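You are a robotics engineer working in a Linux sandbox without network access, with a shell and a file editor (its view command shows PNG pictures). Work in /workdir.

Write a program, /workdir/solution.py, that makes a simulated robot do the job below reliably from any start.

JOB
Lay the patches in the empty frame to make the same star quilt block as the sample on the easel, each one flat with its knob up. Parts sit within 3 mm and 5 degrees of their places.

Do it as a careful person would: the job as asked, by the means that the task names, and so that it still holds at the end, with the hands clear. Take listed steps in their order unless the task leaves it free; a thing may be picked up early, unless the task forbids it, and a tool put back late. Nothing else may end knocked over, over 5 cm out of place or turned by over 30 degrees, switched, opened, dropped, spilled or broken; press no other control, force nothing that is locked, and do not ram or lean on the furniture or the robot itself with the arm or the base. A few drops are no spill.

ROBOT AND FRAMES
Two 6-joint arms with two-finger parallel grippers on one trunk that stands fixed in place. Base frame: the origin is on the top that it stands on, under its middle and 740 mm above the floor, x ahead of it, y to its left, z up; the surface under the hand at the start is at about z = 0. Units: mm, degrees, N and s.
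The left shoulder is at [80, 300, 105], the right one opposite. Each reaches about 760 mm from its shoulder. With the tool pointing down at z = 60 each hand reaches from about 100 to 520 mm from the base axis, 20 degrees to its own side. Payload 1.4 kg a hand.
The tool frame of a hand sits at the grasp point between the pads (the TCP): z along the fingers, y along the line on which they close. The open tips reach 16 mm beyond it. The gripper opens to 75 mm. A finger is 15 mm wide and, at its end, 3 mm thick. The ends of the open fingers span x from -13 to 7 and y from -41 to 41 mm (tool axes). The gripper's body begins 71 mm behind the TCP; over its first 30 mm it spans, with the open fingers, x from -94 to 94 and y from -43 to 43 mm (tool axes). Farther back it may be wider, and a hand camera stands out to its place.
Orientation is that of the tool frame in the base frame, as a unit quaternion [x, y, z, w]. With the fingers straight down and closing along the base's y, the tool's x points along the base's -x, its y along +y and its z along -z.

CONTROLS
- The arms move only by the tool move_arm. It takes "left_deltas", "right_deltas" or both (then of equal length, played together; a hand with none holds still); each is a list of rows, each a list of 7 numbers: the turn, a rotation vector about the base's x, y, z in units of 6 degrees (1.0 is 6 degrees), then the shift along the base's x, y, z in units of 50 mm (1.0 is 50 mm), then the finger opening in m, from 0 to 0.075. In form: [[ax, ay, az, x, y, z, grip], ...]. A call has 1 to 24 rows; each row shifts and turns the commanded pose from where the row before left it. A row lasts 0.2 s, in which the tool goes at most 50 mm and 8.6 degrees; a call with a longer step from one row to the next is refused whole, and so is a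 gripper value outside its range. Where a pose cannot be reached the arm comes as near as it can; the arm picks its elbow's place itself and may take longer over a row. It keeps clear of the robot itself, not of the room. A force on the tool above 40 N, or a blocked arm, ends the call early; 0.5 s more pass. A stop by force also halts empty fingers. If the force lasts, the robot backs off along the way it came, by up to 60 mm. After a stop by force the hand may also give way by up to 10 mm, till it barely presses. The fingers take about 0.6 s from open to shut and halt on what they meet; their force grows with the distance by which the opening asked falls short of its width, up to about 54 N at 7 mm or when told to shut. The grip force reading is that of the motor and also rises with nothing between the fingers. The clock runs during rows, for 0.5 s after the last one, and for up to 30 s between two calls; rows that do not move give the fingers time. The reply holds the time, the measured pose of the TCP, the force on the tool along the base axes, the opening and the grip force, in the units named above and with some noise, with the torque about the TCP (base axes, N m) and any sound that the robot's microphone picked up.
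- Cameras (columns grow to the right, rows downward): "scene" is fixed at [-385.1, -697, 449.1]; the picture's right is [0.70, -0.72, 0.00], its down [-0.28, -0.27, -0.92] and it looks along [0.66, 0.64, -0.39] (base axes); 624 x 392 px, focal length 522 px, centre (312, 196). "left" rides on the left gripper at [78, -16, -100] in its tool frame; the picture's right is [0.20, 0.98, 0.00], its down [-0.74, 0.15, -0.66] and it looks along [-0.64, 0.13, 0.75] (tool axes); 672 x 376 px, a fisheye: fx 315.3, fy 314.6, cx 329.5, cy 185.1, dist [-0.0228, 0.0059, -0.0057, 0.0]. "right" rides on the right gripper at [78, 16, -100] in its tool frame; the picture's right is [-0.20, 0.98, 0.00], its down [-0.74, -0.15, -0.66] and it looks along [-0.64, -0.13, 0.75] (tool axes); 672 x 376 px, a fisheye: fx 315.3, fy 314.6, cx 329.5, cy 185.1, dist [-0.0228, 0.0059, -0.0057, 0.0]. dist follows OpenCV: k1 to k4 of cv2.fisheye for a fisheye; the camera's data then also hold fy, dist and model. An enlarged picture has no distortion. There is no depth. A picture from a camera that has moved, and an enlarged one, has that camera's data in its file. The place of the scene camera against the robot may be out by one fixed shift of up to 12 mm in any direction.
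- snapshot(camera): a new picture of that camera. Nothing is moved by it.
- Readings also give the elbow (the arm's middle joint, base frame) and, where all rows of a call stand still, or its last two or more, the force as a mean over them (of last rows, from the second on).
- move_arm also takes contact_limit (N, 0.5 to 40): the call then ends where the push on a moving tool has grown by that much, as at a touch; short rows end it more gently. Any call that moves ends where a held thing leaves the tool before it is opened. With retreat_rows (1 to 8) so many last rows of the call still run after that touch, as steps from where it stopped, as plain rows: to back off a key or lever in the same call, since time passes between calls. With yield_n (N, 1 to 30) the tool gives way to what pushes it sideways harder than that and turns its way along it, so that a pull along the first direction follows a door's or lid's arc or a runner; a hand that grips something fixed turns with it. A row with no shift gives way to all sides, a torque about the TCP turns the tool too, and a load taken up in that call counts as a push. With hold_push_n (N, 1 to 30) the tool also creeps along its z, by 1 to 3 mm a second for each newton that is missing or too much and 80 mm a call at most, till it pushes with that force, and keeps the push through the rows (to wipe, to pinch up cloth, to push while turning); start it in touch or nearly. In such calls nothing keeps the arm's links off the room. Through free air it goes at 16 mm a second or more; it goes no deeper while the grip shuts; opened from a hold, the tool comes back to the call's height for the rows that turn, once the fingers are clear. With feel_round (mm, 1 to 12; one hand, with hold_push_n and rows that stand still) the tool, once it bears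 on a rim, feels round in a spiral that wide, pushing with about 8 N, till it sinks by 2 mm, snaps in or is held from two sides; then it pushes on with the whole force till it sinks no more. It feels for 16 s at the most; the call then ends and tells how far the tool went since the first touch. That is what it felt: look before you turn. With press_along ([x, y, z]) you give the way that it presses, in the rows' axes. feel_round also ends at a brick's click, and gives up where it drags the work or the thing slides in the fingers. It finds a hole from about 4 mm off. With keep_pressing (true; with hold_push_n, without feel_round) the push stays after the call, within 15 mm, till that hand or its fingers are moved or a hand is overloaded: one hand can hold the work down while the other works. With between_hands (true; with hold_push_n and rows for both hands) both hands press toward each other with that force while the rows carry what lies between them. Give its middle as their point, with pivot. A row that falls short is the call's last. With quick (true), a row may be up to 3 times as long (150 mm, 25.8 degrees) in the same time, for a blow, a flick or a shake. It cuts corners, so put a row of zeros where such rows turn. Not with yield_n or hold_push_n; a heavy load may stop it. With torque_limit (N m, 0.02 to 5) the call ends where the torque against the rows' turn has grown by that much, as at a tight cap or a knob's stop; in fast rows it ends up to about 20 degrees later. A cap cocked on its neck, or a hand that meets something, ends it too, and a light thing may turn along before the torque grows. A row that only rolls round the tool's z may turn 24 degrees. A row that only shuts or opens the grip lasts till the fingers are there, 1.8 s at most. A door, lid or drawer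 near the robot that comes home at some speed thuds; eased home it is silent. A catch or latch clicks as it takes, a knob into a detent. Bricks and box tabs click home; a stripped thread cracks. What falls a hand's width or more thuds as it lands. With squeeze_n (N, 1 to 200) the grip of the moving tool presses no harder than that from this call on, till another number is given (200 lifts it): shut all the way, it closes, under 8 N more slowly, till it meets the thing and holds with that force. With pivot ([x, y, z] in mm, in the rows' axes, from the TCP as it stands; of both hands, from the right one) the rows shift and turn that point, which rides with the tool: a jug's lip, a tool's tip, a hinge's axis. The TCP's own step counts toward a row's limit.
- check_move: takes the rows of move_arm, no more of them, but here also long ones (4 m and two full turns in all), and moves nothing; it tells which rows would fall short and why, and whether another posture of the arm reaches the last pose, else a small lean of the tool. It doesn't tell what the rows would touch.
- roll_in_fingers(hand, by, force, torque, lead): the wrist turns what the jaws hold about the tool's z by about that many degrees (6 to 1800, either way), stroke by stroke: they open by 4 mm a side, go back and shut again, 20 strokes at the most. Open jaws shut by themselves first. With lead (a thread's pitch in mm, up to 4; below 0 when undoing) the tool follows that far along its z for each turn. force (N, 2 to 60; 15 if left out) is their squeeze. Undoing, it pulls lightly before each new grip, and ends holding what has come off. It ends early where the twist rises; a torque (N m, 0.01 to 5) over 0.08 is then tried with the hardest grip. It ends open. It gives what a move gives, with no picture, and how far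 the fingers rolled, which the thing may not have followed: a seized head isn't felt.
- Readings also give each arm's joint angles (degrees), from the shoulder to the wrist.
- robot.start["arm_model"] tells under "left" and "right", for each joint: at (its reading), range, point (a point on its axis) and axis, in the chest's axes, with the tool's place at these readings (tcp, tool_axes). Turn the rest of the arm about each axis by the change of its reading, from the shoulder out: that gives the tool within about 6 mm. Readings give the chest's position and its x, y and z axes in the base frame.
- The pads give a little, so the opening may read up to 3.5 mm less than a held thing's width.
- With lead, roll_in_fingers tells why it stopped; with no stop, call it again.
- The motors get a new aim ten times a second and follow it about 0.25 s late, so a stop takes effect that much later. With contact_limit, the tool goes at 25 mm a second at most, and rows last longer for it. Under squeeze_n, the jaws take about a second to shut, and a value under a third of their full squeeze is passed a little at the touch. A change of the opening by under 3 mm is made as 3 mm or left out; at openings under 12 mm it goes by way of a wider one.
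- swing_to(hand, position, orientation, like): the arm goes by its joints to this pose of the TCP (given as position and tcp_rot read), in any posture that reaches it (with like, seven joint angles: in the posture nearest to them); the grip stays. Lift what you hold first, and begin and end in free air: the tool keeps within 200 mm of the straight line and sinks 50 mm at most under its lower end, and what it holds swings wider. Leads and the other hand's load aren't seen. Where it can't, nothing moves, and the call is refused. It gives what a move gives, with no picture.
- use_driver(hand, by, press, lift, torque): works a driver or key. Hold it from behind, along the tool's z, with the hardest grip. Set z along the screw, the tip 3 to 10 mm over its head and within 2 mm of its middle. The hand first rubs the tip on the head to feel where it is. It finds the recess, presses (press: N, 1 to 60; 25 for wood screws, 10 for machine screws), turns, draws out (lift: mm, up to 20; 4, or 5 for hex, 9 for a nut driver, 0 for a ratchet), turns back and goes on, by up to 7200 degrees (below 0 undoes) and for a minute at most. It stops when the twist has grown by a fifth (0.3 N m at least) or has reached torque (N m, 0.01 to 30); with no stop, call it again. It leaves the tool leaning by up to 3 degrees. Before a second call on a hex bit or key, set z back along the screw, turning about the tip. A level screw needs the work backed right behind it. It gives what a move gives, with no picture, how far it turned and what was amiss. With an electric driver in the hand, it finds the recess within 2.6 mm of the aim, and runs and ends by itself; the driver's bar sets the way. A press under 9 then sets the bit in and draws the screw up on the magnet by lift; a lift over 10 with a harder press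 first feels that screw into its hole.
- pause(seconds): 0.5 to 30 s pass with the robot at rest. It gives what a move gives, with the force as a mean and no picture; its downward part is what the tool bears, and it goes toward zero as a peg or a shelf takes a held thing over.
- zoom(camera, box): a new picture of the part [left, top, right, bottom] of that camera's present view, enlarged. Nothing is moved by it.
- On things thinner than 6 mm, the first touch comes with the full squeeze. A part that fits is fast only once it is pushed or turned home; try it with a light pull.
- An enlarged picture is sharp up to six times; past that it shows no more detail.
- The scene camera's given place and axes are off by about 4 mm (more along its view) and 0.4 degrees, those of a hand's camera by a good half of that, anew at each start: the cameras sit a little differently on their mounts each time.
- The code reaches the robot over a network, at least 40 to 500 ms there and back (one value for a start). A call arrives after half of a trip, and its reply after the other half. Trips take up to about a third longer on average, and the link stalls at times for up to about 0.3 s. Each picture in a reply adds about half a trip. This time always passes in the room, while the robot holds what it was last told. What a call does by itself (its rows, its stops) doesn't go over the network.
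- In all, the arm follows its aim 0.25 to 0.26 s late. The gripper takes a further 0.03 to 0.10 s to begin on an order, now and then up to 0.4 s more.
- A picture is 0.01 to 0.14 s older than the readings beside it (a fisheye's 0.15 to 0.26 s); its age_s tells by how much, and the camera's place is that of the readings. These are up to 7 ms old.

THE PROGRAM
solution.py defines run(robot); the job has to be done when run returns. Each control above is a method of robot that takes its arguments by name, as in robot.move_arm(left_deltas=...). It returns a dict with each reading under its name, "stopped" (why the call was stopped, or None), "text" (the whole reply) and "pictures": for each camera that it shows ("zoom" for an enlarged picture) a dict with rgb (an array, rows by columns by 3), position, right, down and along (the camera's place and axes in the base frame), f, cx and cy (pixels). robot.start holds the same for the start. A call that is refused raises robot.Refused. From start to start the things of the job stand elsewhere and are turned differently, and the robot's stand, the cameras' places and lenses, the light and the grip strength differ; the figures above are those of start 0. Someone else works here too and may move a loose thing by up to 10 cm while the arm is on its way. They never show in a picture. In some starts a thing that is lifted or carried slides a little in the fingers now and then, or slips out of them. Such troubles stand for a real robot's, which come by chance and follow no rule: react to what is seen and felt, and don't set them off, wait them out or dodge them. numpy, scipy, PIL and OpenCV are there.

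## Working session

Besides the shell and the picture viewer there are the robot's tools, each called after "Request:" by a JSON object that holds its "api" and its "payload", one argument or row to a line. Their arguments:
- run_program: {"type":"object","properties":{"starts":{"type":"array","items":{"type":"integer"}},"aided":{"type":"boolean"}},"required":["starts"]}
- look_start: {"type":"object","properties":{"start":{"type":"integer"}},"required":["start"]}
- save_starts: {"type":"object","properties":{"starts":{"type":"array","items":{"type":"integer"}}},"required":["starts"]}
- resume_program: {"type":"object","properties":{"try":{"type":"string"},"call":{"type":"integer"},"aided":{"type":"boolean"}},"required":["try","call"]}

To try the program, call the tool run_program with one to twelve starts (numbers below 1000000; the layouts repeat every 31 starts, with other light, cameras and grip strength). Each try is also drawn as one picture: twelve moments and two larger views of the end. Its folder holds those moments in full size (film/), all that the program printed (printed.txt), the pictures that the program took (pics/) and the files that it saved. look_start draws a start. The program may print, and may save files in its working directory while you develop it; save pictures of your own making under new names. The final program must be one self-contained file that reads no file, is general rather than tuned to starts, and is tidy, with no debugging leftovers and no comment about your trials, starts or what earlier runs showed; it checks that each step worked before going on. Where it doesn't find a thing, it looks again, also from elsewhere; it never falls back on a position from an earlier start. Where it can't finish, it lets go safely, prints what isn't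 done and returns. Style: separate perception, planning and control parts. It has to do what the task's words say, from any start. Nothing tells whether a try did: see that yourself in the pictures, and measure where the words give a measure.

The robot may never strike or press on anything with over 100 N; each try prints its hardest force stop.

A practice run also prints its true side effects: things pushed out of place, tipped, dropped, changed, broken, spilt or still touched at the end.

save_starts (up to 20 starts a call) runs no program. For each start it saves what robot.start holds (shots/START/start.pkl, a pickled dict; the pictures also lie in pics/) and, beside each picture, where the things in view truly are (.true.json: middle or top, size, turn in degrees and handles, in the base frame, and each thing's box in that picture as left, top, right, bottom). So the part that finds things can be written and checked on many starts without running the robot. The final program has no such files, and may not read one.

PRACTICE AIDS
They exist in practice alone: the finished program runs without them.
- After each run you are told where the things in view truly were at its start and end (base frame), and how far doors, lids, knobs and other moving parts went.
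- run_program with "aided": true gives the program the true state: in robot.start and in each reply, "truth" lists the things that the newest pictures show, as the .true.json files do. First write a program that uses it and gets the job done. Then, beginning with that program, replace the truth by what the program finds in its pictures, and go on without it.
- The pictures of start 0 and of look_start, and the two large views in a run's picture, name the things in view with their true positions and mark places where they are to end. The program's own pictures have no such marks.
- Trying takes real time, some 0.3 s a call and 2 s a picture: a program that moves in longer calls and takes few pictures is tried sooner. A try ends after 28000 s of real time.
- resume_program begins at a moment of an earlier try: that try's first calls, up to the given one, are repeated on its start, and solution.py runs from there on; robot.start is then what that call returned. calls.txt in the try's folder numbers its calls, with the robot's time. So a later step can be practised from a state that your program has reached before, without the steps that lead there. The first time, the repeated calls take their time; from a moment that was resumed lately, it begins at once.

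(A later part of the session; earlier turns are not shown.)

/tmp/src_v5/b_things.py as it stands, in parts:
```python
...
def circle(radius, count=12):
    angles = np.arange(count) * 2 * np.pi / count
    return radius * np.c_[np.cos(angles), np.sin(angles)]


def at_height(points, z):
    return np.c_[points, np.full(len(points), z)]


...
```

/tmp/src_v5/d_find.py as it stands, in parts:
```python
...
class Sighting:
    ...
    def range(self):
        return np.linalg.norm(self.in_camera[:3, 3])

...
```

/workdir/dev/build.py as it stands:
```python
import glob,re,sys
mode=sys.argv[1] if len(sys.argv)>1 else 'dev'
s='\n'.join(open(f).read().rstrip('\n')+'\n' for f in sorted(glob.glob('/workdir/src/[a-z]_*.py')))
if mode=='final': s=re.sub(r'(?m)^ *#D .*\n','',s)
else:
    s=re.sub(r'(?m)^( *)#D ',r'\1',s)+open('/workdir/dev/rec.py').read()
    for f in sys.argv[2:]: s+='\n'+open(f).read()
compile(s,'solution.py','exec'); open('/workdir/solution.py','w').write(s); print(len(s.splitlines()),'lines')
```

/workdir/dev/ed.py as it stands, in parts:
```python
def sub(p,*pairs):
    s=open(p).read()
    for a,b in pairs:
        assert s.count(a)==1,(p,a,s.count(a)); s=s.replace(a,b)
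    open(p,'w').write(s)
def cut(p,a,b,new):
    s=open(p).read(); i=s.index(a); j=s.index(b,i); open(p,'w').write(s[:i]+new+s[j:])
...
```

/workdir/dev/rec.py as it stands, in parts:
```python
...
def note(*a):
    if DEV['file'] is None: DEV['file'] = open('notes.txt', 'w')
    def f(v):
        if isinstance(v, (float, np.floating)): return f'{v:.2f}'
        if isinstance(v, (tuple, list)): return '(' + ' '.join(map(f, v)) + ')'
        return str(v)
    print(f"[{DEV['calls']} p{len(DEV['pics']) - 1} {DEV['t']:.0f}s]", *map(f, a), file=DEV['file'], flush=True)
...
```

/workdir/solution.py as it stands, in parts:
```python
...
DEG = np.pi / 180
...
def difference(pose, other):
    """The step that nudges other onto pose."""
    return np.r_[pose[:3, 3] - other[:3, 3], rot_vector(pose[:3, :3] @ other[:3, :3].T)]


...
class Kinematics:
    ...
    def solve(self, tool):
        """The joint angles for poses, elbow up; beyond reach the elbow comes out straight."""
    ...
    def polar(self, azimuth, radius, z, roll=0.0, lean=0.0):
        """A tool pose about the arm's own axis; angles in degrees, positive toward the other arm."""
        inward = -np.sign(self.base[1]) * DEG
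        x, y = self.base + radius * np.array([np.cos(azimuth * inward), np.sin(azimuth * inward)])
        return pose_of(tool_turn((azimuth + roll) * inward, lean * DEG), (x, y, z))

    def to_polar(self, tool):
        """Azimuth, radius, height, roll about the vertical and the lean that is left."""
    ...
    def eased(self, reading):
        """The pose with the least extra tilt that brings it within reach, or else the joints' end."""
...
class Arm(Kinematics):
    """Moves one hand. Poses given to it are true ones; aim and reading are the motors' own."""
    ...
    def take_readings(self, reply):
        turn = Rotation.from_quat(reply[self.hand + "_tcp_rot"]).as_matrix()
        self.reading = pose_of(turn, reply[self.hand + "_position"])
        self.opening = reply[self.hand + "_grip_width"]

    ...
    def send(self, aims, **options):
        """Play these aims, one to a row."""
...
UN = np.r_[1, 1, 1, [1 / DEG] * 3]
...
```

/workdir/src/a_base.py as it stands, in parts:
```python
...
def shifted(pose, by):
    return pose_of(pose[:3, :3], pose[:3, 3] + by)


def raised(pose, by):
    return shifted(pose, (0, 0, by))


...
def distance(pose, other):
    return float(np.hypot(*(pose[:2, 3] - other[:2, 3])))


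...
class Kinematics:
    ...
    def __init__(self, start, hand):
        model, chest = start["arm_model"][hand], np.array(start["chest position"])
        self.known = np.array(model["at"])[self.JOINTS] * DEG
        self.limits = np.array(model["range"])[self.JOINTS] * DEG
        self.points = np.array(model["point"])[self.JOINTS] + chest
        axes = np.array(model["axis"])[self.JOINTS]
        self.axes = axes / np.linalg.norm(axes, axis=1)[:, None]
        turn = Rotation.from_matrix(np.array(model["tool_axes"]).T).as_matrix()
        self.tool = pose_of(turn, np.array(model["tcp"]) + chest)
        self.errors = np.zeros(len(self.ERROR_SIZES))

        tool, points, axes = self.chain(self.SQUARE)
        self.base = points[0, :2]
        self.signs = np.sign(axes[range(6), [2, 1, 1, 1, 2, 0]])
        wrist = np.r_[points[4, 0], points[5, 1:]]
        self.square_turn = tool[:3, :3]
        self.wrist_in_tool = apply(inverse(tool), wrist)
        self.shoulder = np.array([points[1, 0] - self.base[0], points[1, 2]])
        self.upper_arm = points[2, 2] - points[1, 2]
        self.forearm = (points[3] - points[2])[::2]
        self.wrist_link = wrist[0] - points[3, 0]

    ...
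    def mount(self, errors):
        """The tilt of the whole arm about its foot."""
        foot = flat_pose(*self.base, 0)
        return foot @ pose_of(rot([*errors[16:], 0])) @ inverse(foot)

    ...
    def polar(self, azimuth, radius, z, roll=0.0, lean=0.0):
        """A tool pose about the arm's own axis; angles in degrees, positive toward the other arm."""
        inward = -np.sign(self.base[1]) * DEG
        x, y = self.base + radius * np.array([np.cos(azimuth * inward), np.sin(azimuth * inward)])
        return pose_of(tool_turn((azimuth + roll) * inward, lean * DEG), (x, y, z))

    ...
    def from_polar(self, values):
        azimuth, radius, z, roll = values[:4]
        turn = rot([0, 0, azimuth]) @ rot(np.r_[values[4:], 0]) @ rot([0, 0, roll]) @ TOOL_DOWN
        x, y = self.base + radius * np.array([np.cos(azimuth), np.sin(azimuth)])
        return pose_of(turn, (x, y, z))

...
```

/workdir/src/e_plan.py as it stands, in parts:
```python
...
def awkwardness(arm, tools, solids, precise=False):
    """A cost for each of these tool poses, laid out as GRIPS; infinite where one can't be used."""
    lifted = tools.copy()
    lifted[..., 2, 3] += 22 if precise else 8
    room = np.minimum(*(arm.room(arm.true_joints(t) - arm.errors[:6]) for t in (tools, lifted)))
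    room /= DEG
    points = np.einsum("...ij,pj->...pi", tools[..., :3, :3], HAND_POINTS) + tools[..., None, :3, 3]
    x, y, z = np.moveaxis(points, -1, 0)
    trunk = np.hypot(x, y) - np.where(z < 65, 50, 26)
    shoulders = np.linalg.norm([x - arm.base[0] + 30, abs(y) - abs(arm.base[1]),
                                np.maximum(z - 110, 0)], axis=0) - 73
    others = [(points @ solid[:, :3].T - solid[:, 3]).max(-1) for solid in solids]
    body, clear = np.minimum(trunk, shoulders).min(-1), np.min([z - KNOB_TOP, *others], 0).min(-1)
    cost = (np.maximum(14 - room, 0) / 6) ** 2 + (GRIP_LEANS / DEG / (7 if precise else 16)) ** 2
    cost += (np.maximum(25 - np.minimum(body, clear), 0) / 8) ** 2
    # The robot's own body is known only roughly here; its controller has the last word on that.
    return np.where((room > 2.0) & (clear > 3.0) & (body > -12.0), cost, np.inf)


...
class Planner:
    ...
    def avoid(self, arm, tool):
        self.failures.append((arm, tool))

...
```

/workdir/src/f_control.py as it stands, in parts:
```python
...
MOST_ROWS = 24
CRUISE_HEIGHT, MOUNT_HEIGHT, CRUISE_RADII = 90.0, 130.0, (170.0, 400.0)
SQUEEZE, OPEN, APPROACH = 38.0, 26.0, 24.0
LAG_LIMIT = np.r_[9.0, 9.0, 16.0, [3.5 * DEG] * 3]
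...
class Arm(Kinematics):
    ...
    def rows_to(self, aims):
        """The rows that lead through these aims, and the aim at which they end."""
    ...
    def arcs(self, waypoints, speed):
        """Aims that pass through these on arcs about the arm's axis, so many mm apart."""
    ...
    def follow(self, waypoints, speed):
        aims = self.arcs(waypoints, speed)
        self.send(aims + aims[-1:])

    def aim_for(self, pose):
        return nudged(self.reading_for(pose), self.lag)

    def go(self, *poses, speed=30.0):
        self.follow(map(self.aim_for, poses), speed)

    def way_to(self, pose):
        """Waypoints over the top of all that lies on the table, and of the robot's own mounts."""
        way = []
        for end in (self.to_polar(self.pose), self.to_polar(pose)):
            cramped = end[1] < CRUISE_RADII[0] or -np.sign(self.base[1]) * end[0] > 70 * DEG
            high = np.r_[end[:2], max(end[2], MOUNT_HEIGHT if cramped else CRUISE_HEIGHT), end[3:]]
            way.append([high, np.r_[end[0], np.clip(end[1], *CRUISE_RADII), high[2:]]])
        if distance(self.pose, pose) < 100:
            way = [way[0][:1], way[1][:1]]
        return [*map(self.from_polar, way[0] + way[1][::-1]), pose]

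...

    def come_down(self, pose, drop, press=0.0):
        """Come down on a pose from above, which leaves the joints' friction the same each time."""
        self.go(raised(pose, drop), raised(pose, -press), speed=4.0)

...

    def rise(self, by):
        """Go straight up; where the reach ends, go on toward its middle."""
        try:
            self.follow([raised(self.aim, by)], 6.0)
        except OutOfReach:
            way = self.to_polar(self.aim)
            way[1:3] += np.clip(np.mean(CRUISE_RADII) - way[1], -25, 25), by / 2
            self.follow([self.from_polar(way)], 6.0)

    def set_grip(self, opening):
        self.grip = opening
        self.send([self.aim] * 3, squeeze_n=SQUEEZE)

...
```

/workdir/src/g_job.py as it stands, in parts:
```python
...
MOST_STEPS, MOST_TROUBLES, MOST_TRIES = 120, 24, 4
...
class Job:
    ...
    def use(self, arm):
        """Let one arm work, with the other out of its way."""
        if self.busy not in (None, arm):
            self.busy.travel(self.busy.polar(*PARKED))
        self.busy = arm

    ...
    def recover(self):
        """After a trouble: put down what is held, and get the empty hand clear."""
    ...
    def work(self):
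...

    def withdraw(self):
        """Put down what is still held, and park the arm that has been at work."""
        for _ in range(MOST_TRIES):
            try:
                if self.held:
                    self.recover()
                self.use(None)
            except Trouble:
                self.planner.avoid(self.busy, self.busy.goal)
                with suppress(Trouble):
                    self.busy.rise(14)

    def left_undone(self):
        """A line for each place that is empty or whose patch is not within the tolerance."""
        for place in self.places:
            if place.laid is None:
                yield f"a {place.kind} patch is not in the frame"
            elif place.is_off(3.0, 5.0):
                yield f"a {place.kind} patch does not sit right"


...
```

```bash
cd /workdir; python3 dev/ev.py 026; grep -n "MOVE\|TROUBLE\|out of reach, app.*row\|NOREACH\|search\|chart" runs/026_start132/notes.txt | cut -c1-220 | tail -75
```

```text
== 026_start121
407/p121 greR(186,160) NR 
444/p130 bluR(185,-352) INSPECT
== 026_start124
146/p47 larL(480,310) ih[0.4mm 5° 0.89] 
452/p139 greR(170,-334) INSPECT
== 026_start125
45/p20 corL(358,-71) pk[p21 0.03] T:corner is not where it was s 
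433/p134 bluR(320,-206) INSPECT
== 026_start126
175/p56 larR(257,-432) blockedx4 T:large does not go in 
282/p90 larR(488,-51) blockedx3 
341/p108 cenL(560,204) pk[p109 0.05] T:centre is not where it was s 
530/p164 greL(544,430) INSPECT
== 026_start127
66/p26 corL(223,401) pk[p27 0.1] T:corner is not where it was s 
193/p62 larR(500,-259) ih[4.0mm 4° 0.96] blocked INSPECT 
463/p141 greL(511,29) INSPECT
== 026_start128
67/p26 corR(394,-249) blocked 
224/p75 larR(174,-344) INSPECT 
375/p120 bluR(317,-248) pk[p121 0.05] T:blue is not where it was s 
491/p150 bluR(315,95) INSPECT
== 026_start129
399/p119 bluR(84,5) NR 
420/p125 greR(127,-201) INSPECT
== 026_start130
401/p125 greR(66,21) pk[p126 0.67] T:green is not where it was s NR 
414/p127 greR(66,22) INSPECT
== 026_start131
104/p36 corR(312,-403) pk[p37 0.01] T:corner is not where it was s 
330/p105 greL(462,144) blockedx2 
409/p128 greR(175,-286) NRx4 
490/p147 bluR(185,-352) OFF blue [-0.7 -2.7  0.   0.   
516/p155 bluR* CLEAR(331,-113) s 
532/p157 bluR(346,-225) OFF large [-3.3 -0.7  0.   0.  
557/p164 larR* CLEAR(296,-124) s 
571/p166 larR(281,-224) INSPECT
== 026_start132
287/p94 larR(396,-363) INSPECT 
328/p107 larR(431,-152) INSPECT 
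430/p137 greL(83,-66) pk[p138 0.05] T:green is not where it was s 
533/p167 bluR(1,89) T:a pose is out of right arm's reachx23
== 026_start133
46/p20 corL(245,419) pk[p21 0.06] T:corner is not where it was s 
129/p43 corL(29,158) T:a pose is out of left arm's reach 
213/p66 larR(402,-324) INSPECT 
439/p131 bluR(226,-371) NR 
462/p137 greL(125,227) INSPECT
== 026_start134
424/p137 greR(439,49) blocked INSPECT
925:right hand out of reach, approached as far as the arm can: row 1 (row 1: the arm would meet the robot's body; short by 5.0 mm and 0.0 degrees)
929:[548 p169 1111s] TROUBLE a pose is out of the right arm's reach
948:right hand out of reach, approached as far as the arm can: row 1 (row 1: the arm would meet the robot's body; short by 4.0 mm and 1.0 degrees)
970:right hand out of reach, approached as far as the arm can: row 1 (row 1: the arm would meet the robot's body; short by 5.0 mm and 0.0 degrees)
974:[550 p169 1112s] TROUBLE a pose is out of the right arm's reach
993:right hand out of reach, approached as far as the arm can: row 1 (row 1: the arm would meet the robot's body; short by 5.0 mm and 1.0 degrees)
1015:right hand out of reach, approached as far as the arm can: row 1 (row 1: the arm would meet the robot's body; short by 6.0 mm and 0.0 degrees)
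1019:[552 p169 1114s] TROUBLE a pose is out of the right arm's reach
1038:right hand out of reach, approached as far as the arm can: row 1 (row 1: the arm would meet the robot's body; short by 5.0 mm and 1.0 degrees)
1060:right hand out of reach, approached as far as the arm can: row 1 (row 1: the arm would meet the robot's body; short by 5.0 mm and 0.0 degrees)
1064:[554 p169 1116s] TROUBLE a pose is out of the right arm's reach
1083:right hand out of reach, approached as far as the arm can: row 1 (row 1: the arm would meet the robot's body; short by 5.0 mm and 1.0 degrees)
1105:right hand out of reach, approached as far as the arm can: row 1 (row 1: the arm would meet the robot's body; short by 5.0 mm and 0.0 degrees)
1109:[556 p169 1117s] TROUBLE a pose is out of the right arm's reach
1128:right hand out of reach, approached as far as the arm can: row 1 (row 1: the arm would meet the robot's body; short by 5.0 mm and 1.0 degrees)
1150:right hand out of reach, approached as far as the arm can: row 1 (row 1: the arm would meet the robot's body; short by 5.0 mm and 0.0 degrees)
1154:[558 p169 1119s] TROUBLE a pose is out of the right arm's reach
1173:right hand out of reach, approached as far as the arm can: row 1 (row 1: the arm would meet the robot's body; short by 4.0 mm and 1.0 degrees)
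1195:right hand out of reach, approached as far as the arm can: row 1 (row 1: the arm would meet the robot's body; short by 5.0 mm and 0.0 degrees)
1199:[560 p169 1120s] TROUBLE a pose is out of the right arm's reach
1218:right hand out of reach, approached as far as the arm can: row 1 (row 1: the arm would meet the robot's body; short by 5.0 mm and 1.0 degrees)
1240:right hand out of reach, approached as far as the arm can: row 1 (row 1: the arm would meet the robot's body; short by 5.0 mm and 0.0 degrees)
1244:[562 p169 1122s] TROUBLE a pose is out of the right arm's reach
1263:right hand out of reach, approached as far as the arm can: row 1 (row 1: the arm would meet the robot's body; short by 5.0 mm and 1.0 degrees)
1285:right hand out of reach, approached as far as the arm can: row 1 (row 1: the arm would meet the robot's body; short by 5.0 mm and 0.0 degrees)
1289:[564 p169 1123s] TROUBLE a pose is out of the right arm's reach
1308:right hand out of reach, approached as far as the arm can: row 1 (row 1: the arm would meet the robot's body; short by 4.0 mm and 1.0 degrees)
1330:right hand out of reach, approached as far as the arm can: row 1 (row 1: the arm would meet the robot's body; short by 6.0 mm and 0.0 degrees)
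1334:[566 p169 1125s] TROUBLE a pose is out of the right arm's reach
1353:right hand out of reach, approached as far as the arm can: row 1 (row 1: the arm would meet the robot's body; short by 5.0 mm and 1.0 degrees)
1375:right hand out of reach, approached as far as the arm can: row 1 (row 1: the arm would meet the robot's body; short by 5.0 mm and 0.0 degrees)
1379:[568 p169 1126s] TROUBLE a pose is out of the right arm's reach
1398:right hand out of reach, approached as far as the arm can: row 1 (row 1: the arm would meet the robot's body; short by 5.0 mm and 1.0 degrees)
1420:right hand out of reach, approached as far as the arm can: row 1 (row 1: the arm would meet the robot's body; short by 5.0 mm and 0.0 degrees)
1424:[570 p169 1128s] TROUBLE a pose is out of the right arm's reach
1443:right hand out of reach, approached as far as the arm can: row 1 (row 1: the arm would meet the robot's body; short by 5.0 mm and 1.0 degrees)
1465:right hand out of reach, approached as far as the arm can: row 1 (row 1: the arm would meet the robot's body; short by 5.0 mm and 0.0 degrees)
1469:[572 p169 1130s] TROUBLE a pose is out of the right arm's reach
1488:right hand out of reach, approached as far as the arm can: row 1 (row 1: the arm would meet the robot's body; short by 5.0 mm and 1.0 degrees)
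1510:right hand out of reach, approached as far as the arm can: row 1 (row 1: the arm would meet the robot's body; short by 5.0 mm and 0.0 degrees)
1514:[574 p169 1131s] TROUBLE a pose is out of the right arm's reach
1533:right hand out of reach, approached as far as the arm can: row 1 (row 1: the arm would meet the robot's body; short by 5.0 mm and 1.0 degrees)
1555:right hand out of reach, approached as far as the arm can: row 1 (row 1: the arm would meet the robot's body; short by 5.0 mm and 0.0 degrees)
1559:[576 p169 1133s] TROUBLE a pose is out of the right arm's reach
1578:right hand out of reach, approached as far as the arm can: row 1 (row 1: the arm would meet the robot's body; short by 5.0 mm and 1.0 degrees)
1600:right hand out of reach, approached as far as the arm can: row 1 (row 1: the arm would meet the robot's body; short by 5.0 mm and 0.0 degrees)
1604:[578 p169 1134s] TROUBLE a pose is out of the right arm's reach
1623:right hand out of reach, approached as far as the arm can: row 1 (row 1: the arm would meet the robot's body; short by 5.0 mm and 1.0 degrees)
1645:right hand out of reach, approached as far as the arm can: row 1 (row 1: the arm would meet the robot's body; short by 6.0 mm and 0.0 degrees)
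1649:[580 p169 1136s] TROUBLE a pose is out of the right arm's reach
1668:right hand out of reach, approached as far as the arm can: row 1 (row 1: the arm would meet the robot's body; short by 5.0 mm and 1.0 degrees)
1690:right hand out of reach, approached as far as the arm can: row 1 (row 1: the arm would meet the robot's body; short by 6.0 mm and 0.0 degrees)
1694:[582 p169 1137s] TROUBLE a pose is out of the right arm's reach
1713:right hand out of reach, approached as far as the arm can: row 1 (row 1: the arm would meet the robot's body; short by 4.0 mm and 1.0 degrees)
1735:right hand out of reach, approached as far as the arm can: row 1 (row 1: the arm would meet the robot's body; short by 5.0 mm and 0.0 degrees)
1739:[584 p169 1139s] TROUBLE a pose is out of the right arm's reach
1758:right hand out of reach, approached as far as the arm can: row 1 (row 1: the arm would meet the robot's body; short by 5.0 mm and 1.0 degrees)
1780:right hand out of reach, approached as far as the arm can: row 1 (row 1: the arm would meet the robot's body; short by 5.0 mm and 0.0 degrees)
1784:[586 p169 1140s] TROUBLE a pose is out of the right arm's reach
1803:right hand out of reach, approached as far as the arm can: row 1 (row 1: the arm would meet the robot's body; short by 5.0 mm and 1.0 degrees)
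1825:right hand out of reach, approached as far as the arm can: row 1 (row 1: the arm would meet the robot's body; short by 5.0 mm and 0.0 degrees)
1847:right hand out of reach, approached as far as the arm can: row 1 (row 1: the arm would meet the robot's body; short by 4.0 mm and 1.0 degrees)
1869:right hand out of reach, approached as far as the arm can: row 1 (row 1: the arm would meet the robot's body; short by 5.0 mm and 0.0 degrees)
1891:right hand out of reach, approached as far as the arm can: row 1 (row 1: the arm would meet the robot's body; short by 5.0 mm and 1.0 degrees)
1913:right hand out of reach, approached as far as the arm can: row 1 (row 1: the arm would meet the robot's body; short by 5.0 mm and 0.0 degrees)
1935:right hand out of reach, approached as far as the arm can: row 1 (row 1: the arm would meet the robot's body; short by 5.0 mm and 1.0 degrees)
1957:right hand out of reach, approached as far as the arm can: row 1 (row 1: the arm would meet the robot's body; short by 5.0 mm and 0.0 degrees)
1979:right hand out of reach, approached as far as the arm can: row 1 (row 1: the arm would meet the robot's body; short by 5.0 mm and 1.0 degrees)
2001:right hand out of reach, approached as far as the arm can: row 1 (row 1: the arm would meet the robot's body; short by 6.0 mm and 0.0 degrees)
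2023:right hand out of reach, approached as far as the arm can: row 1 (row 1: the arm would meet the robot's body; short by 5.0 mm and 1.0 degrees)
2045:right hand out of reach, approached as far as the arm can: row 1 (row 1: the arm would meet the robot's body; short by 5.0 mm and 0.0 degrees)
2067:right hand out of reach, approached as far as the arm can: row 1 (row 1: the arm would meet the robot's body; short by 5.0 mm and 1.0 degrees)
2089:right hand out of reach, approached as far as the arm can: row 1 (row 1: the arm would meet the robot's body; short by 6.0 mm and 0.0 degrees)
2111:right hand out of reach, approached as far as the arm can: row 1 (row 1: the arm would meet the robot's body; short by 5.0 mm and 1.0 degrees)
2133:right hand out of reach, approached as far as the arm can: row 1 (row 1: the arm would meet the robot's body; short by 5.0 mm and 0.0 degrees)
```

View /workdir/runs/026_start132/film.png

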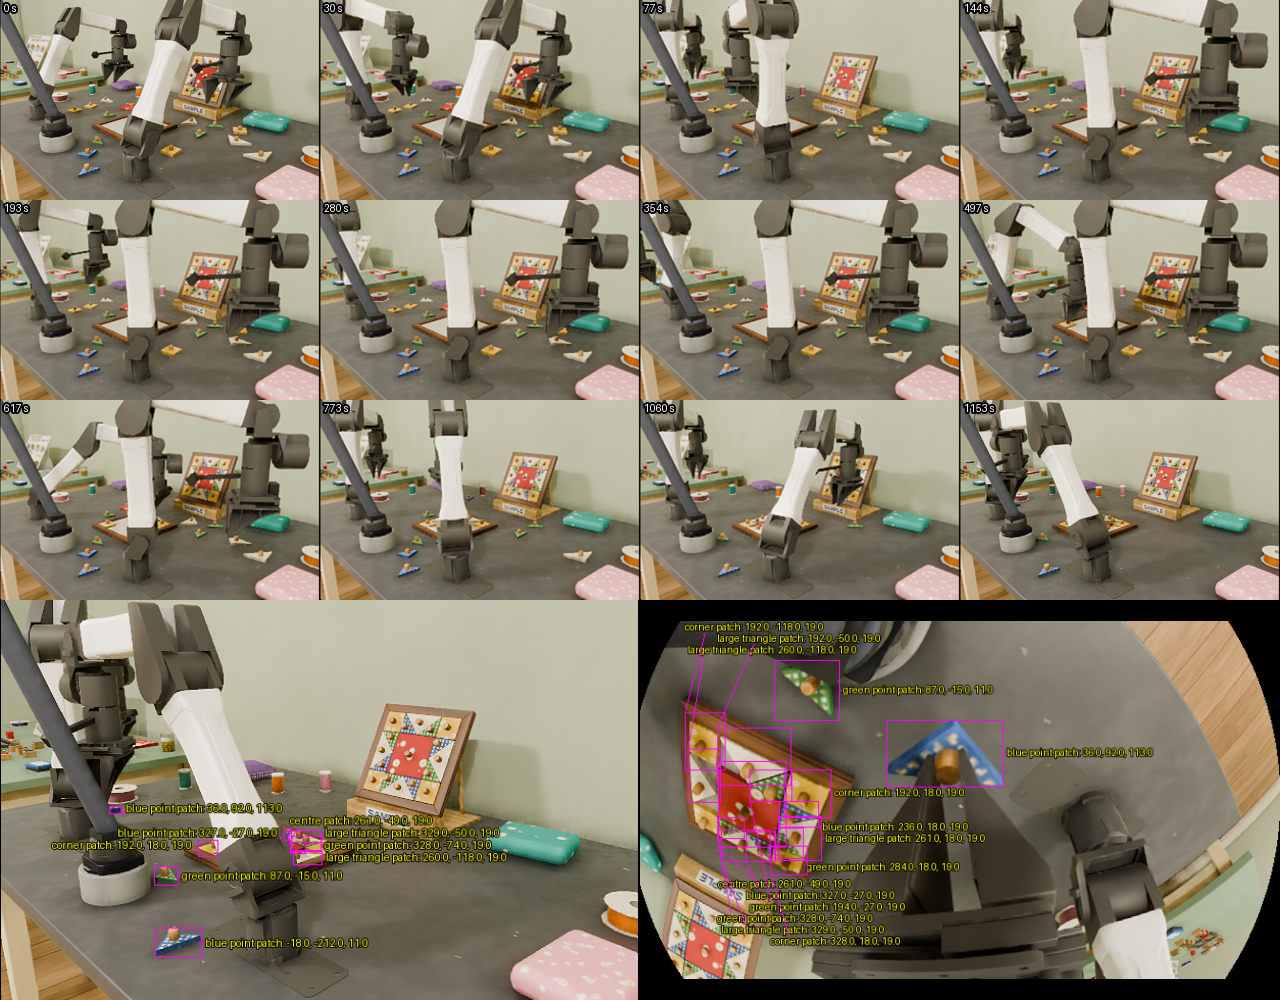

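```bash
cd /workdir; grep -n "MOVE\|TROUBLE\|out of reach, app.*row\|NOREACH\|search\|chart" runs/026_start132/notes.txt | cut -c1-200 | awk -F: '$1<900' | tail -42; awk 'NR>=690 && NR<=860' runs/026_start132/notes.txt | grep "send\|right_position\|right_joint\|settle\|pick\|inhand\|right_tcp" | cut -c1-160 | tail -40
```

```text
81:[100 p38 274s] search (blue)
84:[103 p39 283s] search (blue)
88:[107 p40 293s] search (blue)
92:[111 p41 304s] search (blue)
95:[114 p42 312s] search (blue)
99:[118 p43 323s] search (blue)
101:[120 p44 329s] search (blue)
104:[123 p45 339s] search (blue)
108:[127 p46 354s] search (blue)
111:[130 p47 361s] search (blue)
113:[132 p48 365s] search (blue)
116:[135 p49 372s] search (blue)
119:[138 p50 380s] search (blue)
121:[140 p51 384s] search (blue)
123:[142 p52 389s] search (blue)
127:[146 p53 404s] search ()
130:[149 p53 415s] MOVE corner left 0.00 [264.3 289.2] [67.5 67.5] lay lean -0.00
198:[185 p64 464s] MOVE corner left 0.00 [183.9 279.9] [-67.5  67.5] lay lean -0.00
234:[208 p70 509s] MOVE corner right 0.00 [ 484.  -323.7] [-67.5 -67.5] lay lean -0.00
264:[227 p76 539s] MOVE corner right 0.00 [ 205.9 -269. ] [ 67.5 -67.5] lay lean -0.00
308:[253 p84 582s] MOVE large left 0.00 [363.7 324.8] [71.4  0. ] lay lean -0.00
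368:[287 p94 635s] MOVE large right 0.00 [ 396.4 -363.1] [ 0.  71.4] lay lean -0.00
436:[328 p107 723s] MOVE large right 0.00 [ 431.3 -152.5] [-71.4   0. ] lay lean -0.00
495:[366 p118 809s] MOVE large right 0.00 [ 356.7 -464.2] [ -0.  -71.4] lay lean -0.00
528:[387 p124 848s] MOVE centre left 0.00 [390.7 147.2] [0. 0.] lay lean -0.00
568:[411 p131 881s] MOVE green left 0.00 [245.6 125.7] [ 58.2 -31.8] lay lean -0.00
598:[430 p137 907s] MOVE green left 0.00 [ 82.8 -66.3] [-58.2  31.8] lay lean -0.00
601:[432 p138 913s] TROUBLE the green patch is not where it was
608:[439 p139 933s] search ()
611:[442 p139 941s] MOVE blue left 0.00 [531.  205.1] [58.2 31.8] lay lean -0.00
647:[464 p146 974s] MOVE blue left 0.00 [  17.8 -123.5] [-31.8  58.2] lay lean -0.00
682:[486 p153 1014s] MOVE green right 0.00 [ 358.9 -248.3] [31.8 58.2] lay lean -0.00
722:[510 p160 1054s] MOVE green right 0.00 [ 458.1 -239.2] [-58.2  31.8] lay lean -0.00
760:[533 p167 1090s] MOVE blue right 0.94 [ 1.1 88.9] [-58.2 -31.8] lay lean -0.00
790:right hand out of reach, approached as far as the arm can: row 6 (row 6: the arm would meet the robot's body; short by 9.0 mm and 4.0 degrees)
794:[542 p169 1106s] TROUBLE a pose is out of the right arm's reach
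813:right hand out of reach, approached as far as the arm can: row 2 (row 2: the arm would meet the robot's body; short by 5.0 mm and 1.0 degrees)
835:right hand out of reach, approached as far as the arm can: row 1 (row 1: the arm would meet the robot's body; short by 6.0 mm and 0.0 degrees)
839:[544 p169 1108s] TROUBLE a pose is out of the right arm's reach
858:right hand out of reach, approached as far as the arm can: row 1 (row 1: the arm would meet the robot's body; short by 5.0 mm and 1.0 degrees)
880:right hand out of reach, approached as far as the arm can: row 1 (row 1: the arm would meet the robot's body; short by 6.0 mm and 0.0 degrees)
884:[546 p169 1109s] TROUBLE a pose is out of the right arm's reach
[519 p162 1075s] send right 24 [-0.3  1.3  1.3  0.2 -0.  -0.7] 11.70 None ()
[521 p163 1077s] send right 6 [ 0.6  0.6  1.8  0.1 -0.  -0.7] 11.70 None ()
[521 p163 1077s] settle [-0.5 -1.   0.4 -0.  -0.1  0.3]
[522 p163 1078s] send right 5 [ 1.3  0.3  0.9  0.2  0.  -0.8] 11.70 None ()
[522 p163 1078s] settle [-0.8  0.1  1.  -0.1 -0.1  0.1]
[523 p163 1080s] send right 5 [ 1.2 -0.2  1.2  0.2  0.3 -0.8] 11.70 None ()
[523 p163 1080s] settle [-0.   0.6 -0.1 -0.1 -0.2 -0. ]
[525 p164 1082s] send right 5 [ 0.8  0.7  1.7  0.3  0.3 -0.6] 11.70 None ()
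[525 p164 1082s] settle [ 0.4 -0.8 -0.6 -0.1 -0.  -0.2]
[526 p164 1084s] send right 5 [ 0.6  0.9  1.7  0.1  0.1 -0.5] 11.70 None ()
[526 p164 1084s] settle [ 0.3 -0.4 -0.1  0.2  0.2 -0.1]
[528 p165 1086s] send right 6 [ 0.5  1.   4.3  0.2  0.  -0.5] 11.70 None ()
[530 p166 1088s] send right 3 [-0.1  0.1  1.9  0.3 -0.1 -0.5] 22.60 None ()
[531 p166 1090s] send right 6 [ 0.4 -1.2 -0.8 -0.2  0.3 -0.6] 22.60 None ()
[534 p167 1096s] send right 23 [ 0.2 -1.6  0.1  0.1  0.  -0.7] 25.70 None ()
[535 p168 1096s] pick ([ 1.2 -1.4  1.6  0.  -0.5 -0.3] 0.94 0.75)
[536 p168 1097s] send right 4 [-0.  -1.3  0.7 -0.1 -0.1 -0.4] 25.70 None ()
[536 p168 1097s] settle [ 0.6  2.2  1.   0.3  0.2 -0.2]
[537 p168 1099s] send right 5 [-0.5  0.4  3.   0.1 -0.1 -0.2] 25.70 None ()
[537 p168 1099s] settle [ 0.6 -1.3 -2.1 -0.2  0.1 -0.2]
[538 p168 1101s] send right 7 [-0.6  0.9  3.8  0.2 -0.1 -0.4] 25.70 None ()
[539 p168 1103s] send right 3 [-0.8  0.9  1.3  0.   0.1 -0.5] 11.70 None ()
[540 p168 1104s] send right 4 [-0.  -0.1 -2.3 -0.5  0.1 -0.5] 11.70 None ()
[541 p169 1104s] inhand ([ 0.1  1.4  2.5  0.6 -0.7  0. ] 1.00 0.72)
[542 p169 1106s] send right 38 [-138.3   97.4   26.5   -0.7    2.1  -73.1] 11.70 None (right hand out of reach, approached as far as the arm can)
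right_position: [21.0, 90.2, 130.5]
right_tcp_rot: [-0.404, 0.915, 0.013, -0.005]
right_joint angles: [90.8, 34.8, 0.0, 57.7, 86.3, 88.8, 43.0]
[543 p169 1107s] send right 4 [ 0.4  0.  -9.6 -1.7 -0.  -0.3] 11.70 None (right hand out of reach, approached as far as the arm can)
right_position: [21.7, 90.1, 132.3]
right_tcp_rot: [-0.404, 0.915, 0.015, -0.005]
right_joint angles: [90.7, 34.5, 0.0, 57.8, 86.3, 88.9, 43.0]
[544 p169 1108s] send right 6 [-3.2 24.8 -3.9  0.2 -0.2 -0.1] 11.70 None (right hand out of reach, approached as far as the arm can)
right_position: [21.2, 89.9, 132.8]
right_tcp_rot: [-0.405, 0.914, 0.016, -0.004]
right_joint angles: [90.8, 34.5, 0.0, 57.7, 86.3, 88.8, 43.0]
[545 p169 1108s] send right 4 [ -0.3   0.1 -11.3  -1.9  -0.1  -0.3] 11.70 None (right hand out of reach, approached as far as the arm can)
right_position: [21.2, 89.9, 132.9]
right_tcp_rot: [-0.405, 0.914, 0.016, -0.004]
right_joint angles: [90.8, 34.5, 0.0, 57.7, 86.3, 88.8, 43.0]
```

```bash
cd /workdir; export OMP_NUM_THREADS=1 OPENBLAS_NUM_THREADS=1; cp solution.py /tmp/sol_026.py; sed -n 775,794p runs/026_start132/notes.txt | cut -c1-200; cat > dev/x_swing.py <<'E'
def run(robot):
    import pickle
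    print(sorted(robot.start))
    start = dict(robot.start)
    arm = Arm(robot, 'right') if 'arm_model' in start else None
    print(arm.reading[:3, 3], arm.to_polar(arm.reading) * [1/DEG, 1, 1, 1/DEG, 1/DEG, 1/DEG])
    v = arm.to_polar(arm.reading)
    for az, r, roll in ((55, 390, v[3] / DEG), (55, 300, 0), (0, 300, 0)):
        pose = arm.eased(arm.polar(az, r, 130, roll))
        like = np.insert(arm.solve(pose) / DEG, 2, 0)
        try:
            reply = robot.swing_to(hand='right', position=pose[:3, 3].tolist(), orientation=Rotation.from_matrix(pose[:3, :3]).as_quat().tolist(), like=like.tolist())
            print(az, like, reply['text']); arm.take_readings(reply); print(difference(arm.reading, pose) * UN)
            arm.aim, arm.grip = pose, 0.0
            arm.send([pose] * 3); print(difference(arm.reading, pose) * UN)
            break
        except robot.Refused as e:
            print(az, 'refused', e)
E
python3 dev/build.py dev dev/x_swing.py
```

```text
left_tcp_rot: [-0.418, 0.908, 0.038, 0.021]
left_force: [0.2, 0.3, -0.1]
left_ft_torque: [0.0, 0.01, -0.03]
left_grip_width: 22.9
left_grasp_force: 0.0
left_joint angles: [-47.6, -3.4, 0.0, 105.9, 73.6, 93.0, 1.7]
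left_elbow: [63.0, 302.9, 368.9]
right_position: [21.0, 90.2, 130.5]
right_tcp_rot: [-0.404, 0.915, 0.013, -0.005]
right_force: [0.4, 2.8, 1.2]
right_ft_torque: [-0.02, 0.0, -0.03]
right_grip_width: 11.7
right_grasp_force: 32.0
right_joint angles: [90.8, 34.8, 0.0, 57.7, 86.3, 88.8, 43.0]
right_elbow: [57.8, -128.9, 322.0]
right hand out of reach, approached as far as the arm can: row 6 (row 6: the arm would meet the robot's body; short by 9.0 mm and 4.0 degrees)
right joints allow a turn about the tool's z of: [70.0, 0.0]
chest position: [-0.1, -0.0, 104.9]
chest axes: [[1.0, 0.0, 0.0], [0.0, 1.0, 0.0], [0.0, 0.0, 1.0]]
[542 p169 1106s] TROUBLE a pose is out of the right arm's reach
2022 lines
```

Request:
{"api": "resume_program", "payload": {
  "try": "026_start132",
  "call": 542,
  "aided": true
}}

```text
start 132: the program ran to its end; ended at 1108 s after 2 calls; force stops 0; side effects: qb left0 is still touched; picture: runs/027_start132/film.png
truly, at the start (base frame, mm): centre patch middle [406.0, 140.0, 11.0], turned -151.0 degrees; blue point patch middle [-18.0, -212.0, 11.0], turned -141.0 degrees; blue point patch middle [552.0, 184.0, 11.0], turned -118.0 degrees; blue point patch middle [34.0, -112.0, 11.0], turned 23.0 degrees; green point patch middle [457.0, -255.0, 11.0], turned 84.0 degrees; green point patch middle [271.0, 127.0, 11.0], turned -107.0 degrees; green point patch middle [105.0, -72.0, 11.0], turned -157.0 degrees; green point patch middle [368.0, -267.0, 11.0], turned 140.0 degrees; large triangle patch middle [379.0, 319.0, 11.0], turned -100.0 degrees; large triangle patch middle [358.0, -475.0, 11.0], turned -37.0 degrees; large triangle patch middle [399.0, -371.0, 11.0], turned -96.0 degrees; large triangle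 patch middle [441.0, -164.0, 11.0], turned 8.0 degrees; corner patch middle [491.0, -333.0, 11.0], turned -56.0 degrees; corner patch middle [201.0, 277.0, 11.0], turned 5.0 degrees; corner patch middle [282.0, 285.0, 11.0], turned 112.0 degrees; corner patch middle [213.0, -273.0, 11.0], turned -174.0 degrees
truly, at the end (base frame, mm): centre patch middle [261.0, -49.0, 19.0], turned 180.0 degrees; blue point patch middle [301.0, 13.0, 112.0], turned -61.0 degrees; blue point patch middle [-18.0, -212.0, 11.0], turned -141.0 degrees; blue point patch middle [327.0, -27.0, 19.0], turned -91.0 degrees; blue point patch middle [236.0, 18.0, 19.0], turned 0.0 degrees; green point patch middle [194.0, -27.0, 19.0], turned 90.0 degrees; green point patch middle [328.0, -74.0, 19.0], turned -90.0 degrees; green point patch middle [87.0, -15.0, 11.0], turned -152.0 degrees; green point patch middle [284.0, 18.0, 19.0], turned 0.0 degrees; large triangle patch middle [329.0, -50.0, 19.0], turned -90.0 degrees; large triangle patch middle [260.0, -118.0, 19.0], turned -180.0 degrees; large triangle patch middle [261.0, 18.0, 19.0], turned 0.0 degrees; large triangle patch middle [192.0, -50.0, 19.0], turned 90.0 degrees; corner patch middle [192.0, -118.0, 19.0], turned 90.0 degrees; corner patch middle [192.0, 18.0, 19.0], turned 90.0 degrees; corner patch middle [328.0, 18.0, 19.0], turned 90.0 degrees
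['arm_model', 'chest axes', 'chest position', 'left_elbow', 'left_force', 'left_ft_torque', 'left_grasp_force', 'left_grip_width', 'left_joint angles', 'left_position', 'left_tcp_rot', 'pictures', 'right hand out of reach, approached as far as the arm can', "right joints allow a turn about the tool's z of", 'right_elbow', 'right_force', 'right_ft_torque', 'right_grasp_force', 'right_grip_width', 'right_joint angles', 'right_position', 'right_tcp_rot', 'stopped', 'text', 'time_s', 'truth']
[ 21.3  90.3 130.3] [ 95.6 392.2 130.3 -48.    1.1  -1.2]
55 [50.5 34.3  0.  58.5 86.2 90.  43.5] time_s: 1107.2
left_position: [209.2, 473.9, 131.8]
left_tcp_rot: [-0.417, 0.908, 0.037, 0.021]
left_force: [-0.8, -0.6, 0.4]
left_ft_torque: [0.01, 0.01, -0.02]
left_grip_width: 22.9
left_grasp_force: 0.0
left_joint angles: [-47.5, -3.4, 0.0, 105.9, 73.6, 93.0, 1.7]
left_elbow: [63.0, 303.1, 369.0]
right_position: [286.9, 18.9, 129.0]
right_tcp_rot: [-0.059, 0.998, 0.006, 0.008]
right_force: [-3.3, -3.8, -2.4]
right_ft_torque: [0.05, -0.06, -0.04]
right_grip_width: 11.7
right_grasp_force: 32.0
right_joint angles: [50.2, 34.6, 0.0, 58.3, 86.0, 90.2, 43.4]
right_elbow: [169.0, -168.9, 322.0]
chest position: [-0.1, -0.0, 104.9]
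chest axes: [[1.0, -0.0001, 0.0], [0.0001, 1.0, 0.0], [0.0, 0.0, 1.0]]
[ 3.3 -0.6 -1.  -0.  -0.2 -0.3]
[ 1.8 -0.1 -0.7 -0.1 -0.2 -0.1]
```

```bash
cd /workdir; export OMP_NUM_THREADS=1 OPENBLAS_NUM_THREADS=1; cat > /tmp/e3.py <<'E'
exec(open('dev/ed.py').read())
f='src/f_control.py'
sub(f,('''CRUISE_HEIGHT, MOUNT_HEIGHT, CRUISE_RADII = 90.0, 130.0, (170.0, 400.0)
''','''CRUISE_HEIGHT, MOUNT_HEIGHT = 90.0, 130.0
# Within these radii and this azimuth the hand turns freely, clear of the trunk and its own mount.
OPEN_RADII, OPEN_AZIMUTH = (170.0, 400.0), 70 * DEG
'''))
cut(f,'    def way_to(self','    def come_down(self','''    def way_out(self, pose):
        """Two waypoints from a pose: up over all that lies on the table, then into the open."""
        high = self.to_polar(pose)
        gate = high.copy()
        gate[0] = self.inward * min(self.inward * high[0], OPEN_AZIMUTH)
        gate[1] = np.clip(high[1], *OPEN_RADII)
        cramped = gate[0] != high[0] or gate[1] > high[1]
        high[2] = gate[2] = max(high[2], MOUNT_HEIGHT if cramped else CRUISE_HEIGHT)
        return self.from_polar(high), self.from_polar(gate)

    def way_to(self, pose):
        out, back = self.way_out(self.pose), self.way_out(pose)
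        if distance(self.pose, pose) < 100 and distance(*out) + distance(*back) < 30:
            return [out[0], back[0], pose]
        return [*out, *back[::-1], pose]

    def swing_clear(self):
        """Get out of a cramped place by the joints, on a way that the controller finds."""
        high, gate = self.way_out(self.pose)
        with suppress(OutOfReach):
            self.go(high)
        for pose in (gate, self.polar(0, 300, MOUNT_HEIGHT)) if self.pose[2, 3] > 60 else ():
            aim = self.eased(self.aim_for(pose))
            with suppress(self.robot.Refused):
                self.take_readings(self.robot.swing_to(
                    hand=self.hand, position=aim[:3, 3].tolist(),
                    orientation=Rotation.from_matrix(aim[:3, :3]).as_quat().tolist(),
                    like=np.insert(self.solve(aim) / DEG, 2, 0).tolist()))
                #D note('SWING', difference(self.reading, aim) * UN)
                self.aim = aim
                return

    def travel(self, pose):
        self.goal = pose
        try:
            self.go(*self.way_to(pose))
        except OutOfReach:
            self.swing_clear()
            raise

    def can_reach(self, pose):
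        """Whether the controller would bring the hand down on this pose, and a little way round it."""
        way = [self.aim_for(point) for point in self.way_to(raised(pose, APPROACH))]
        aims, entry = self.arcs(way, 30.0), len(self.arcs(way[:-2], 30.0))
        chosen = np.unique(np.r_[np.linspace(0, entry, 5), np.linspace(entry, len(aims), 13)] // 1)
        aims = [aims[int(number) - 1] for number in chosen[1:]]
        aims += [self.eased(self.aim_for(shifted(pose, by)))
                 for z in (APPROACH, 0) for by in at_height(circle(3.0, 4), z)]
        try:
            reply = self.robot.check_move(**self.rows_to(aims)[0])
        except self.robot.Refused:
            return True
        #D if "fall short" in reply["text"]: note('NOREACH', len(aims), reply["text"][16:120])
        return "fall short" not in reply["text"]

''')
cut(f,'    def rise(self','    def set_grip','''    def rise(self, by):
        with suppress(OutOfReach):
            self.follow([raised(self.aim, by)], 6.0)

''')
sub('src/a_base.py',('''        self.base = points[0, :2]
''','''        self.base, self.inward = points[0, :2], -np.sign(points[0, 1])
'''),('''        inward = -np.sign(self.base[1]) * DEG
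''','''        inward = self.inward * DEG
'''))
sub('src/e_plan.py',('''    # The robot's own body''','''    round_trunk = np.maximum(140 - tools[..., 0, 3], 0) * (arm.inward * tools[..., 1, 3] > 0)
    cost += (round_trunk / 45) ** 2
    # The robot's own body'''))
cut(g,'    def withdraw(self','    def left_undone','''    def withdraw(self):
        """Put down what is still held, and park the arm that has been at work."""
        for _ in range(MOST_TRIES):
            try:
                if self.held:
                    self.recover()
                self.use(None)
                return
            except Trouble:
                self.planner.avoid(self.busy, self.busy.goal)

''')
E
python3 /tmp/e3.py; python3 dev/build.py; grep -n "CRUISE_RADII" src/*.py; grep -B25 -A6 "TROUBLE a pose" runs/026_start133/notes.txt | grep "MOVE\|send\|row\|left_pos\|left_joint" | cut -c1-200; sh dev/tr.sh 026_start126 56 75;  sh dev/tr.sh 026_start131 100 175 | grep -v "print\|inhand\|pick"
```

```text
2028 lines
[128 p43 287s] send right 40 [ 0.1 -0.5 -0.2  0.3  0.  -0. ] 22.60 None ()
[129 p43 287s] MOVE corner left 1.80 [ 29.2 157.9] [ 67.5 -67.5] lay lean -5.00
[130 p43 293s] send left 38 [ 0.4 -0.5 -1.1 -0.3  0.1 -0. ] 25.70 None ()
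[131 p43 295s] send left 38 [ 19.8 -28.5  79.1  -0.5   0.2  10.2] 25.70 None (left hand out of reach, approached as far as the arm can)
left_position: [40.8, 116.9, 130.1]
left_joint angles: [105.0, -11.1, 0.0, 113.7, 78.2, 91.5, -34.2]
left hand out of reach, approached as far as the arm can: row 8 (row 8: the arm would meet the robot's body; short by 9.0 mm and 4.0 degrees)
[132 p43 296s] send left 3 [ 0.   0.8  1.1  0.2  0.1 -0.7] 22.60 None ()
[133 p43 298s] send left 6 [ 0.3  0.4  0.8  0.3  0.  -0.7] 22.60 None ()
[134 p43 298s] MOVE corner left 2.02 [ 29.2 157.9] [ 67.5 -67.5] lay lean -5.00
[135 p43 304s] send left 23 [ 0.5  0.7  3.7 -0.3  0.1 -0.9] 25.70 None ()
[137 p44 306s] send left 4 [ 1.1  0.2  2.3 -0.3  0.3 -0.9] 25.70 None ()
p56 MOVE large right 0.00 [ 257.3 -431.6] [ 0. 71.4] lay lean -0.00
p57 pick ([-0.6 1.1 1. -0.5 -0.3 0.3] 1.00 0.97)
p58 inhand ([ 0.4 -0.2 -0.4 -0.8 -0.8 0.4] 1.00 0.82)
p58 entry [ 0. -1.3 0. 0. 0. 0. ] 2.26
p59 print 0.63 [ 0. -0. 0.1]
p60 print 0.54 [-0.3 -0.3 0.3]
p60 inhand ([ 0. -0. 0.1 -0.1 -0.1 -0. ] 0.96 0.82)
p60 hover [-0.1 -1.6 -0.4 -0. 0.1 -0.4]
p61 hover [ 0.6 -0.8 -0.1 0. 0.1 -0.1]
p62 hover [ 0.6 -0.2 0.2 0.1 0.1 -0. ]
p63 down [ 1.8 0.8 4.9 0.3 -0.4 -0.2]
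p64 hover [ 1.3 -0.3 2. 0.2 -0.1 0.1]
p65 hover [-0.3 -0.7 -0.5 -0.2 0.2 0. ]
p66 down [ 1.2 -0.9 0.8 0.3 -0.3 -0.1]
p67 hover [-0.3 0.1 -0.4 -0.1 0.1 -0.2]
p68 down [-0.1 -1. 1.8 0.2 -0.1 0.2]
p69 hover [ 0.8 -1.1 -0.5 -0.1 -0.2 -0.2]
p70 hover [ 0.5 0.1 0.7 -0. -0.3 -0.2]
p71 down [ 1.7 4.8 4.6 1.2 -0.6 -0.2]
p72 hover [ 0.2 0.1 0.3 -0.1 0.1 0.1]
p73 down [ 3.3 5.3 4.6 1.1 -0.8 -0.2]
p74 inhand ([-0.2 0.3 0.4 -0.1 -0.5 -0.3] 0.92 0.83)
p74 hover [ 0.4 -0.4 0.6 -0.1 0.3 0.3]
p75 down [ 4. 4.5 5. 1.1 -1. -0.4]
p75 TROUBLE the large patch does not go in
p101 entry [-0.4 0. 0. 0. 0. 0. ] 1.47
p103 hover [-0. -0.7 0.9 -0.1 0.4 0.1]
p104 down [ 0.4 0.2 1.1 0.1 -0.4 -0.1]
p105 MOVE green left 0.00 [462.1 143.8] [31.8 58.2] lay lean -0.00
p107 entry [-0.9 -0.7 0. 0. 0. 0. ] 0.68
p109 hover [ 0.2 0.6 0. -0.1 0.2 0.1]
p110 down [ 1.2 -1.2 8.5 -0.2 -0.9 0. ]
p111 hover [ 0.6 0.4 0.3 -0.1 -0.1 0.1]
p112 down [-0.4 -0.9 8.4 0.1 -0.3 -0.1]
p113 hover [-0.5 -0.5 1.7 0.3 -0. -0.3]
p114 hover [-0.5 -0.3 0.7 -0.1 0.1 0.1]
p115 down [-0.2 0.7 1.9 -0.2 -0.2 -0.2]
p116 MOVE blue left 0.00 [ 91.5 -51.4] [-58.2 -31.8] lay lean -0.00
p118 entry [-1. 0.4 0. 0. 0. 0. ] 0.38
p120 hover [-0.5 0. -1.8 0.1 0.1 -0. ]
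p121 down [ 0.6 0.1 1.2 -0.1 -0.1 0.1]
p122 MOVE green right 0.00 [ 442.8 -486.9] [ 58.2 -31.8] lay lean -0.00
p124 entry [0. 0.3 0. 0. 0. 0. ] 1.74
p126 hover [-0.1 -0.7 -0.2 -0.1 -0. -0.1]
p127 down [0.6 1.1 0.4 0.2 0. 0.1]
p128 MOVE green right 0.95 [ 175. -286.3] [-58.2 31.8] lay lean -5.00
p130 entry [-0.5 0.6 0. 0. 0. 0. ] 0.81
p132 hover [ 0.3 0.4 -1.4 0.2 -0.1 0.3]
p133 down [-0.1 0.3 0.9 -0.2 0.1 -0.2]
p134 MOVE green left 18.06 [138.4 242.7] [186. 192.] relay lean -30.00
p137 MOVE green left 0.00 [186.5 191.9] [-31.8 -58.2] lay lean -0.00
p139 entry [-0.9 -0.7 0. 0. 0. 0. ] 0.74
p141 hover [-1.1 -1. 0.3 -0.2 0. -0. ]
p142 hover [-0.6 -0. -2.3 0.2 0. -0.1]
p143 down [ 0.4 0.1 1. -0.2 -0. 0. ]
p144 MOVE blue right 19.19 [ 120.7 -377.5] [ 186. -352.] relay lean -30.00
p147 MOVE blue right 0.00 [ 184.7 -351.6] [ 31.8 -58.2] lay lean -0.00
p149 entry [ 0. -1. 0. 0. 0. 0.] 0.62
p151 hover [ 0.8 -0.4 0.8 0.1 0.1 -0.3]
p152 hover [ 0.5 -1. -0.9 0.1 0.1 0. ]
p153 hover [-0.1 0.3 -0.3 -0. -0.3 -0.2]
p154 down [-0.2 -0.9 1.6 0. 0.2 0.1]
p155 MOVE blue right 9.37 [ 331. -113.1] [ 346. -224.] relay CLEAR lean -0.00
p157 MOVE blue right 0.00 [ 346.3 -225.2] [ 31.8 -58.2] lay lean -0.00
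p159 entry [-0.2 -0.9 0. 0. 0. 0. ] 0.58
p161 hover [ 1.6 -0.3 1. 0.1 -0.1 -0.3]
p162 hover [-0.2 -0.6 -1.4 -0.3 -0.3 0.1]
p163 down [-0. 0.6 1.3 0.3 0.3 -0.1]
p164 MOVE large right 9.34 [ 296.5 -124.2] [ 282. -224.] relay CLEAR lean -0.00
p166 MOVE large right 0.00 [ 281.3 -223.5] [ -0. -71.4] lay lean -0.00
p168 entry [-0.7 -0.6 0. 0. 0. 0. ] 0.92
p170 hover [ 0.5 -0.3 1. -0.1 -0.1 -0.1]
p171 down [-2. 0.5 0.6 0.5 -0. 0. ]
p172 hover [-0.7 -0.2 0.5 0.1 0.2 -0.1]
p173 down [-0. 0.5 0.9 1.1 0.1 0. ]
```

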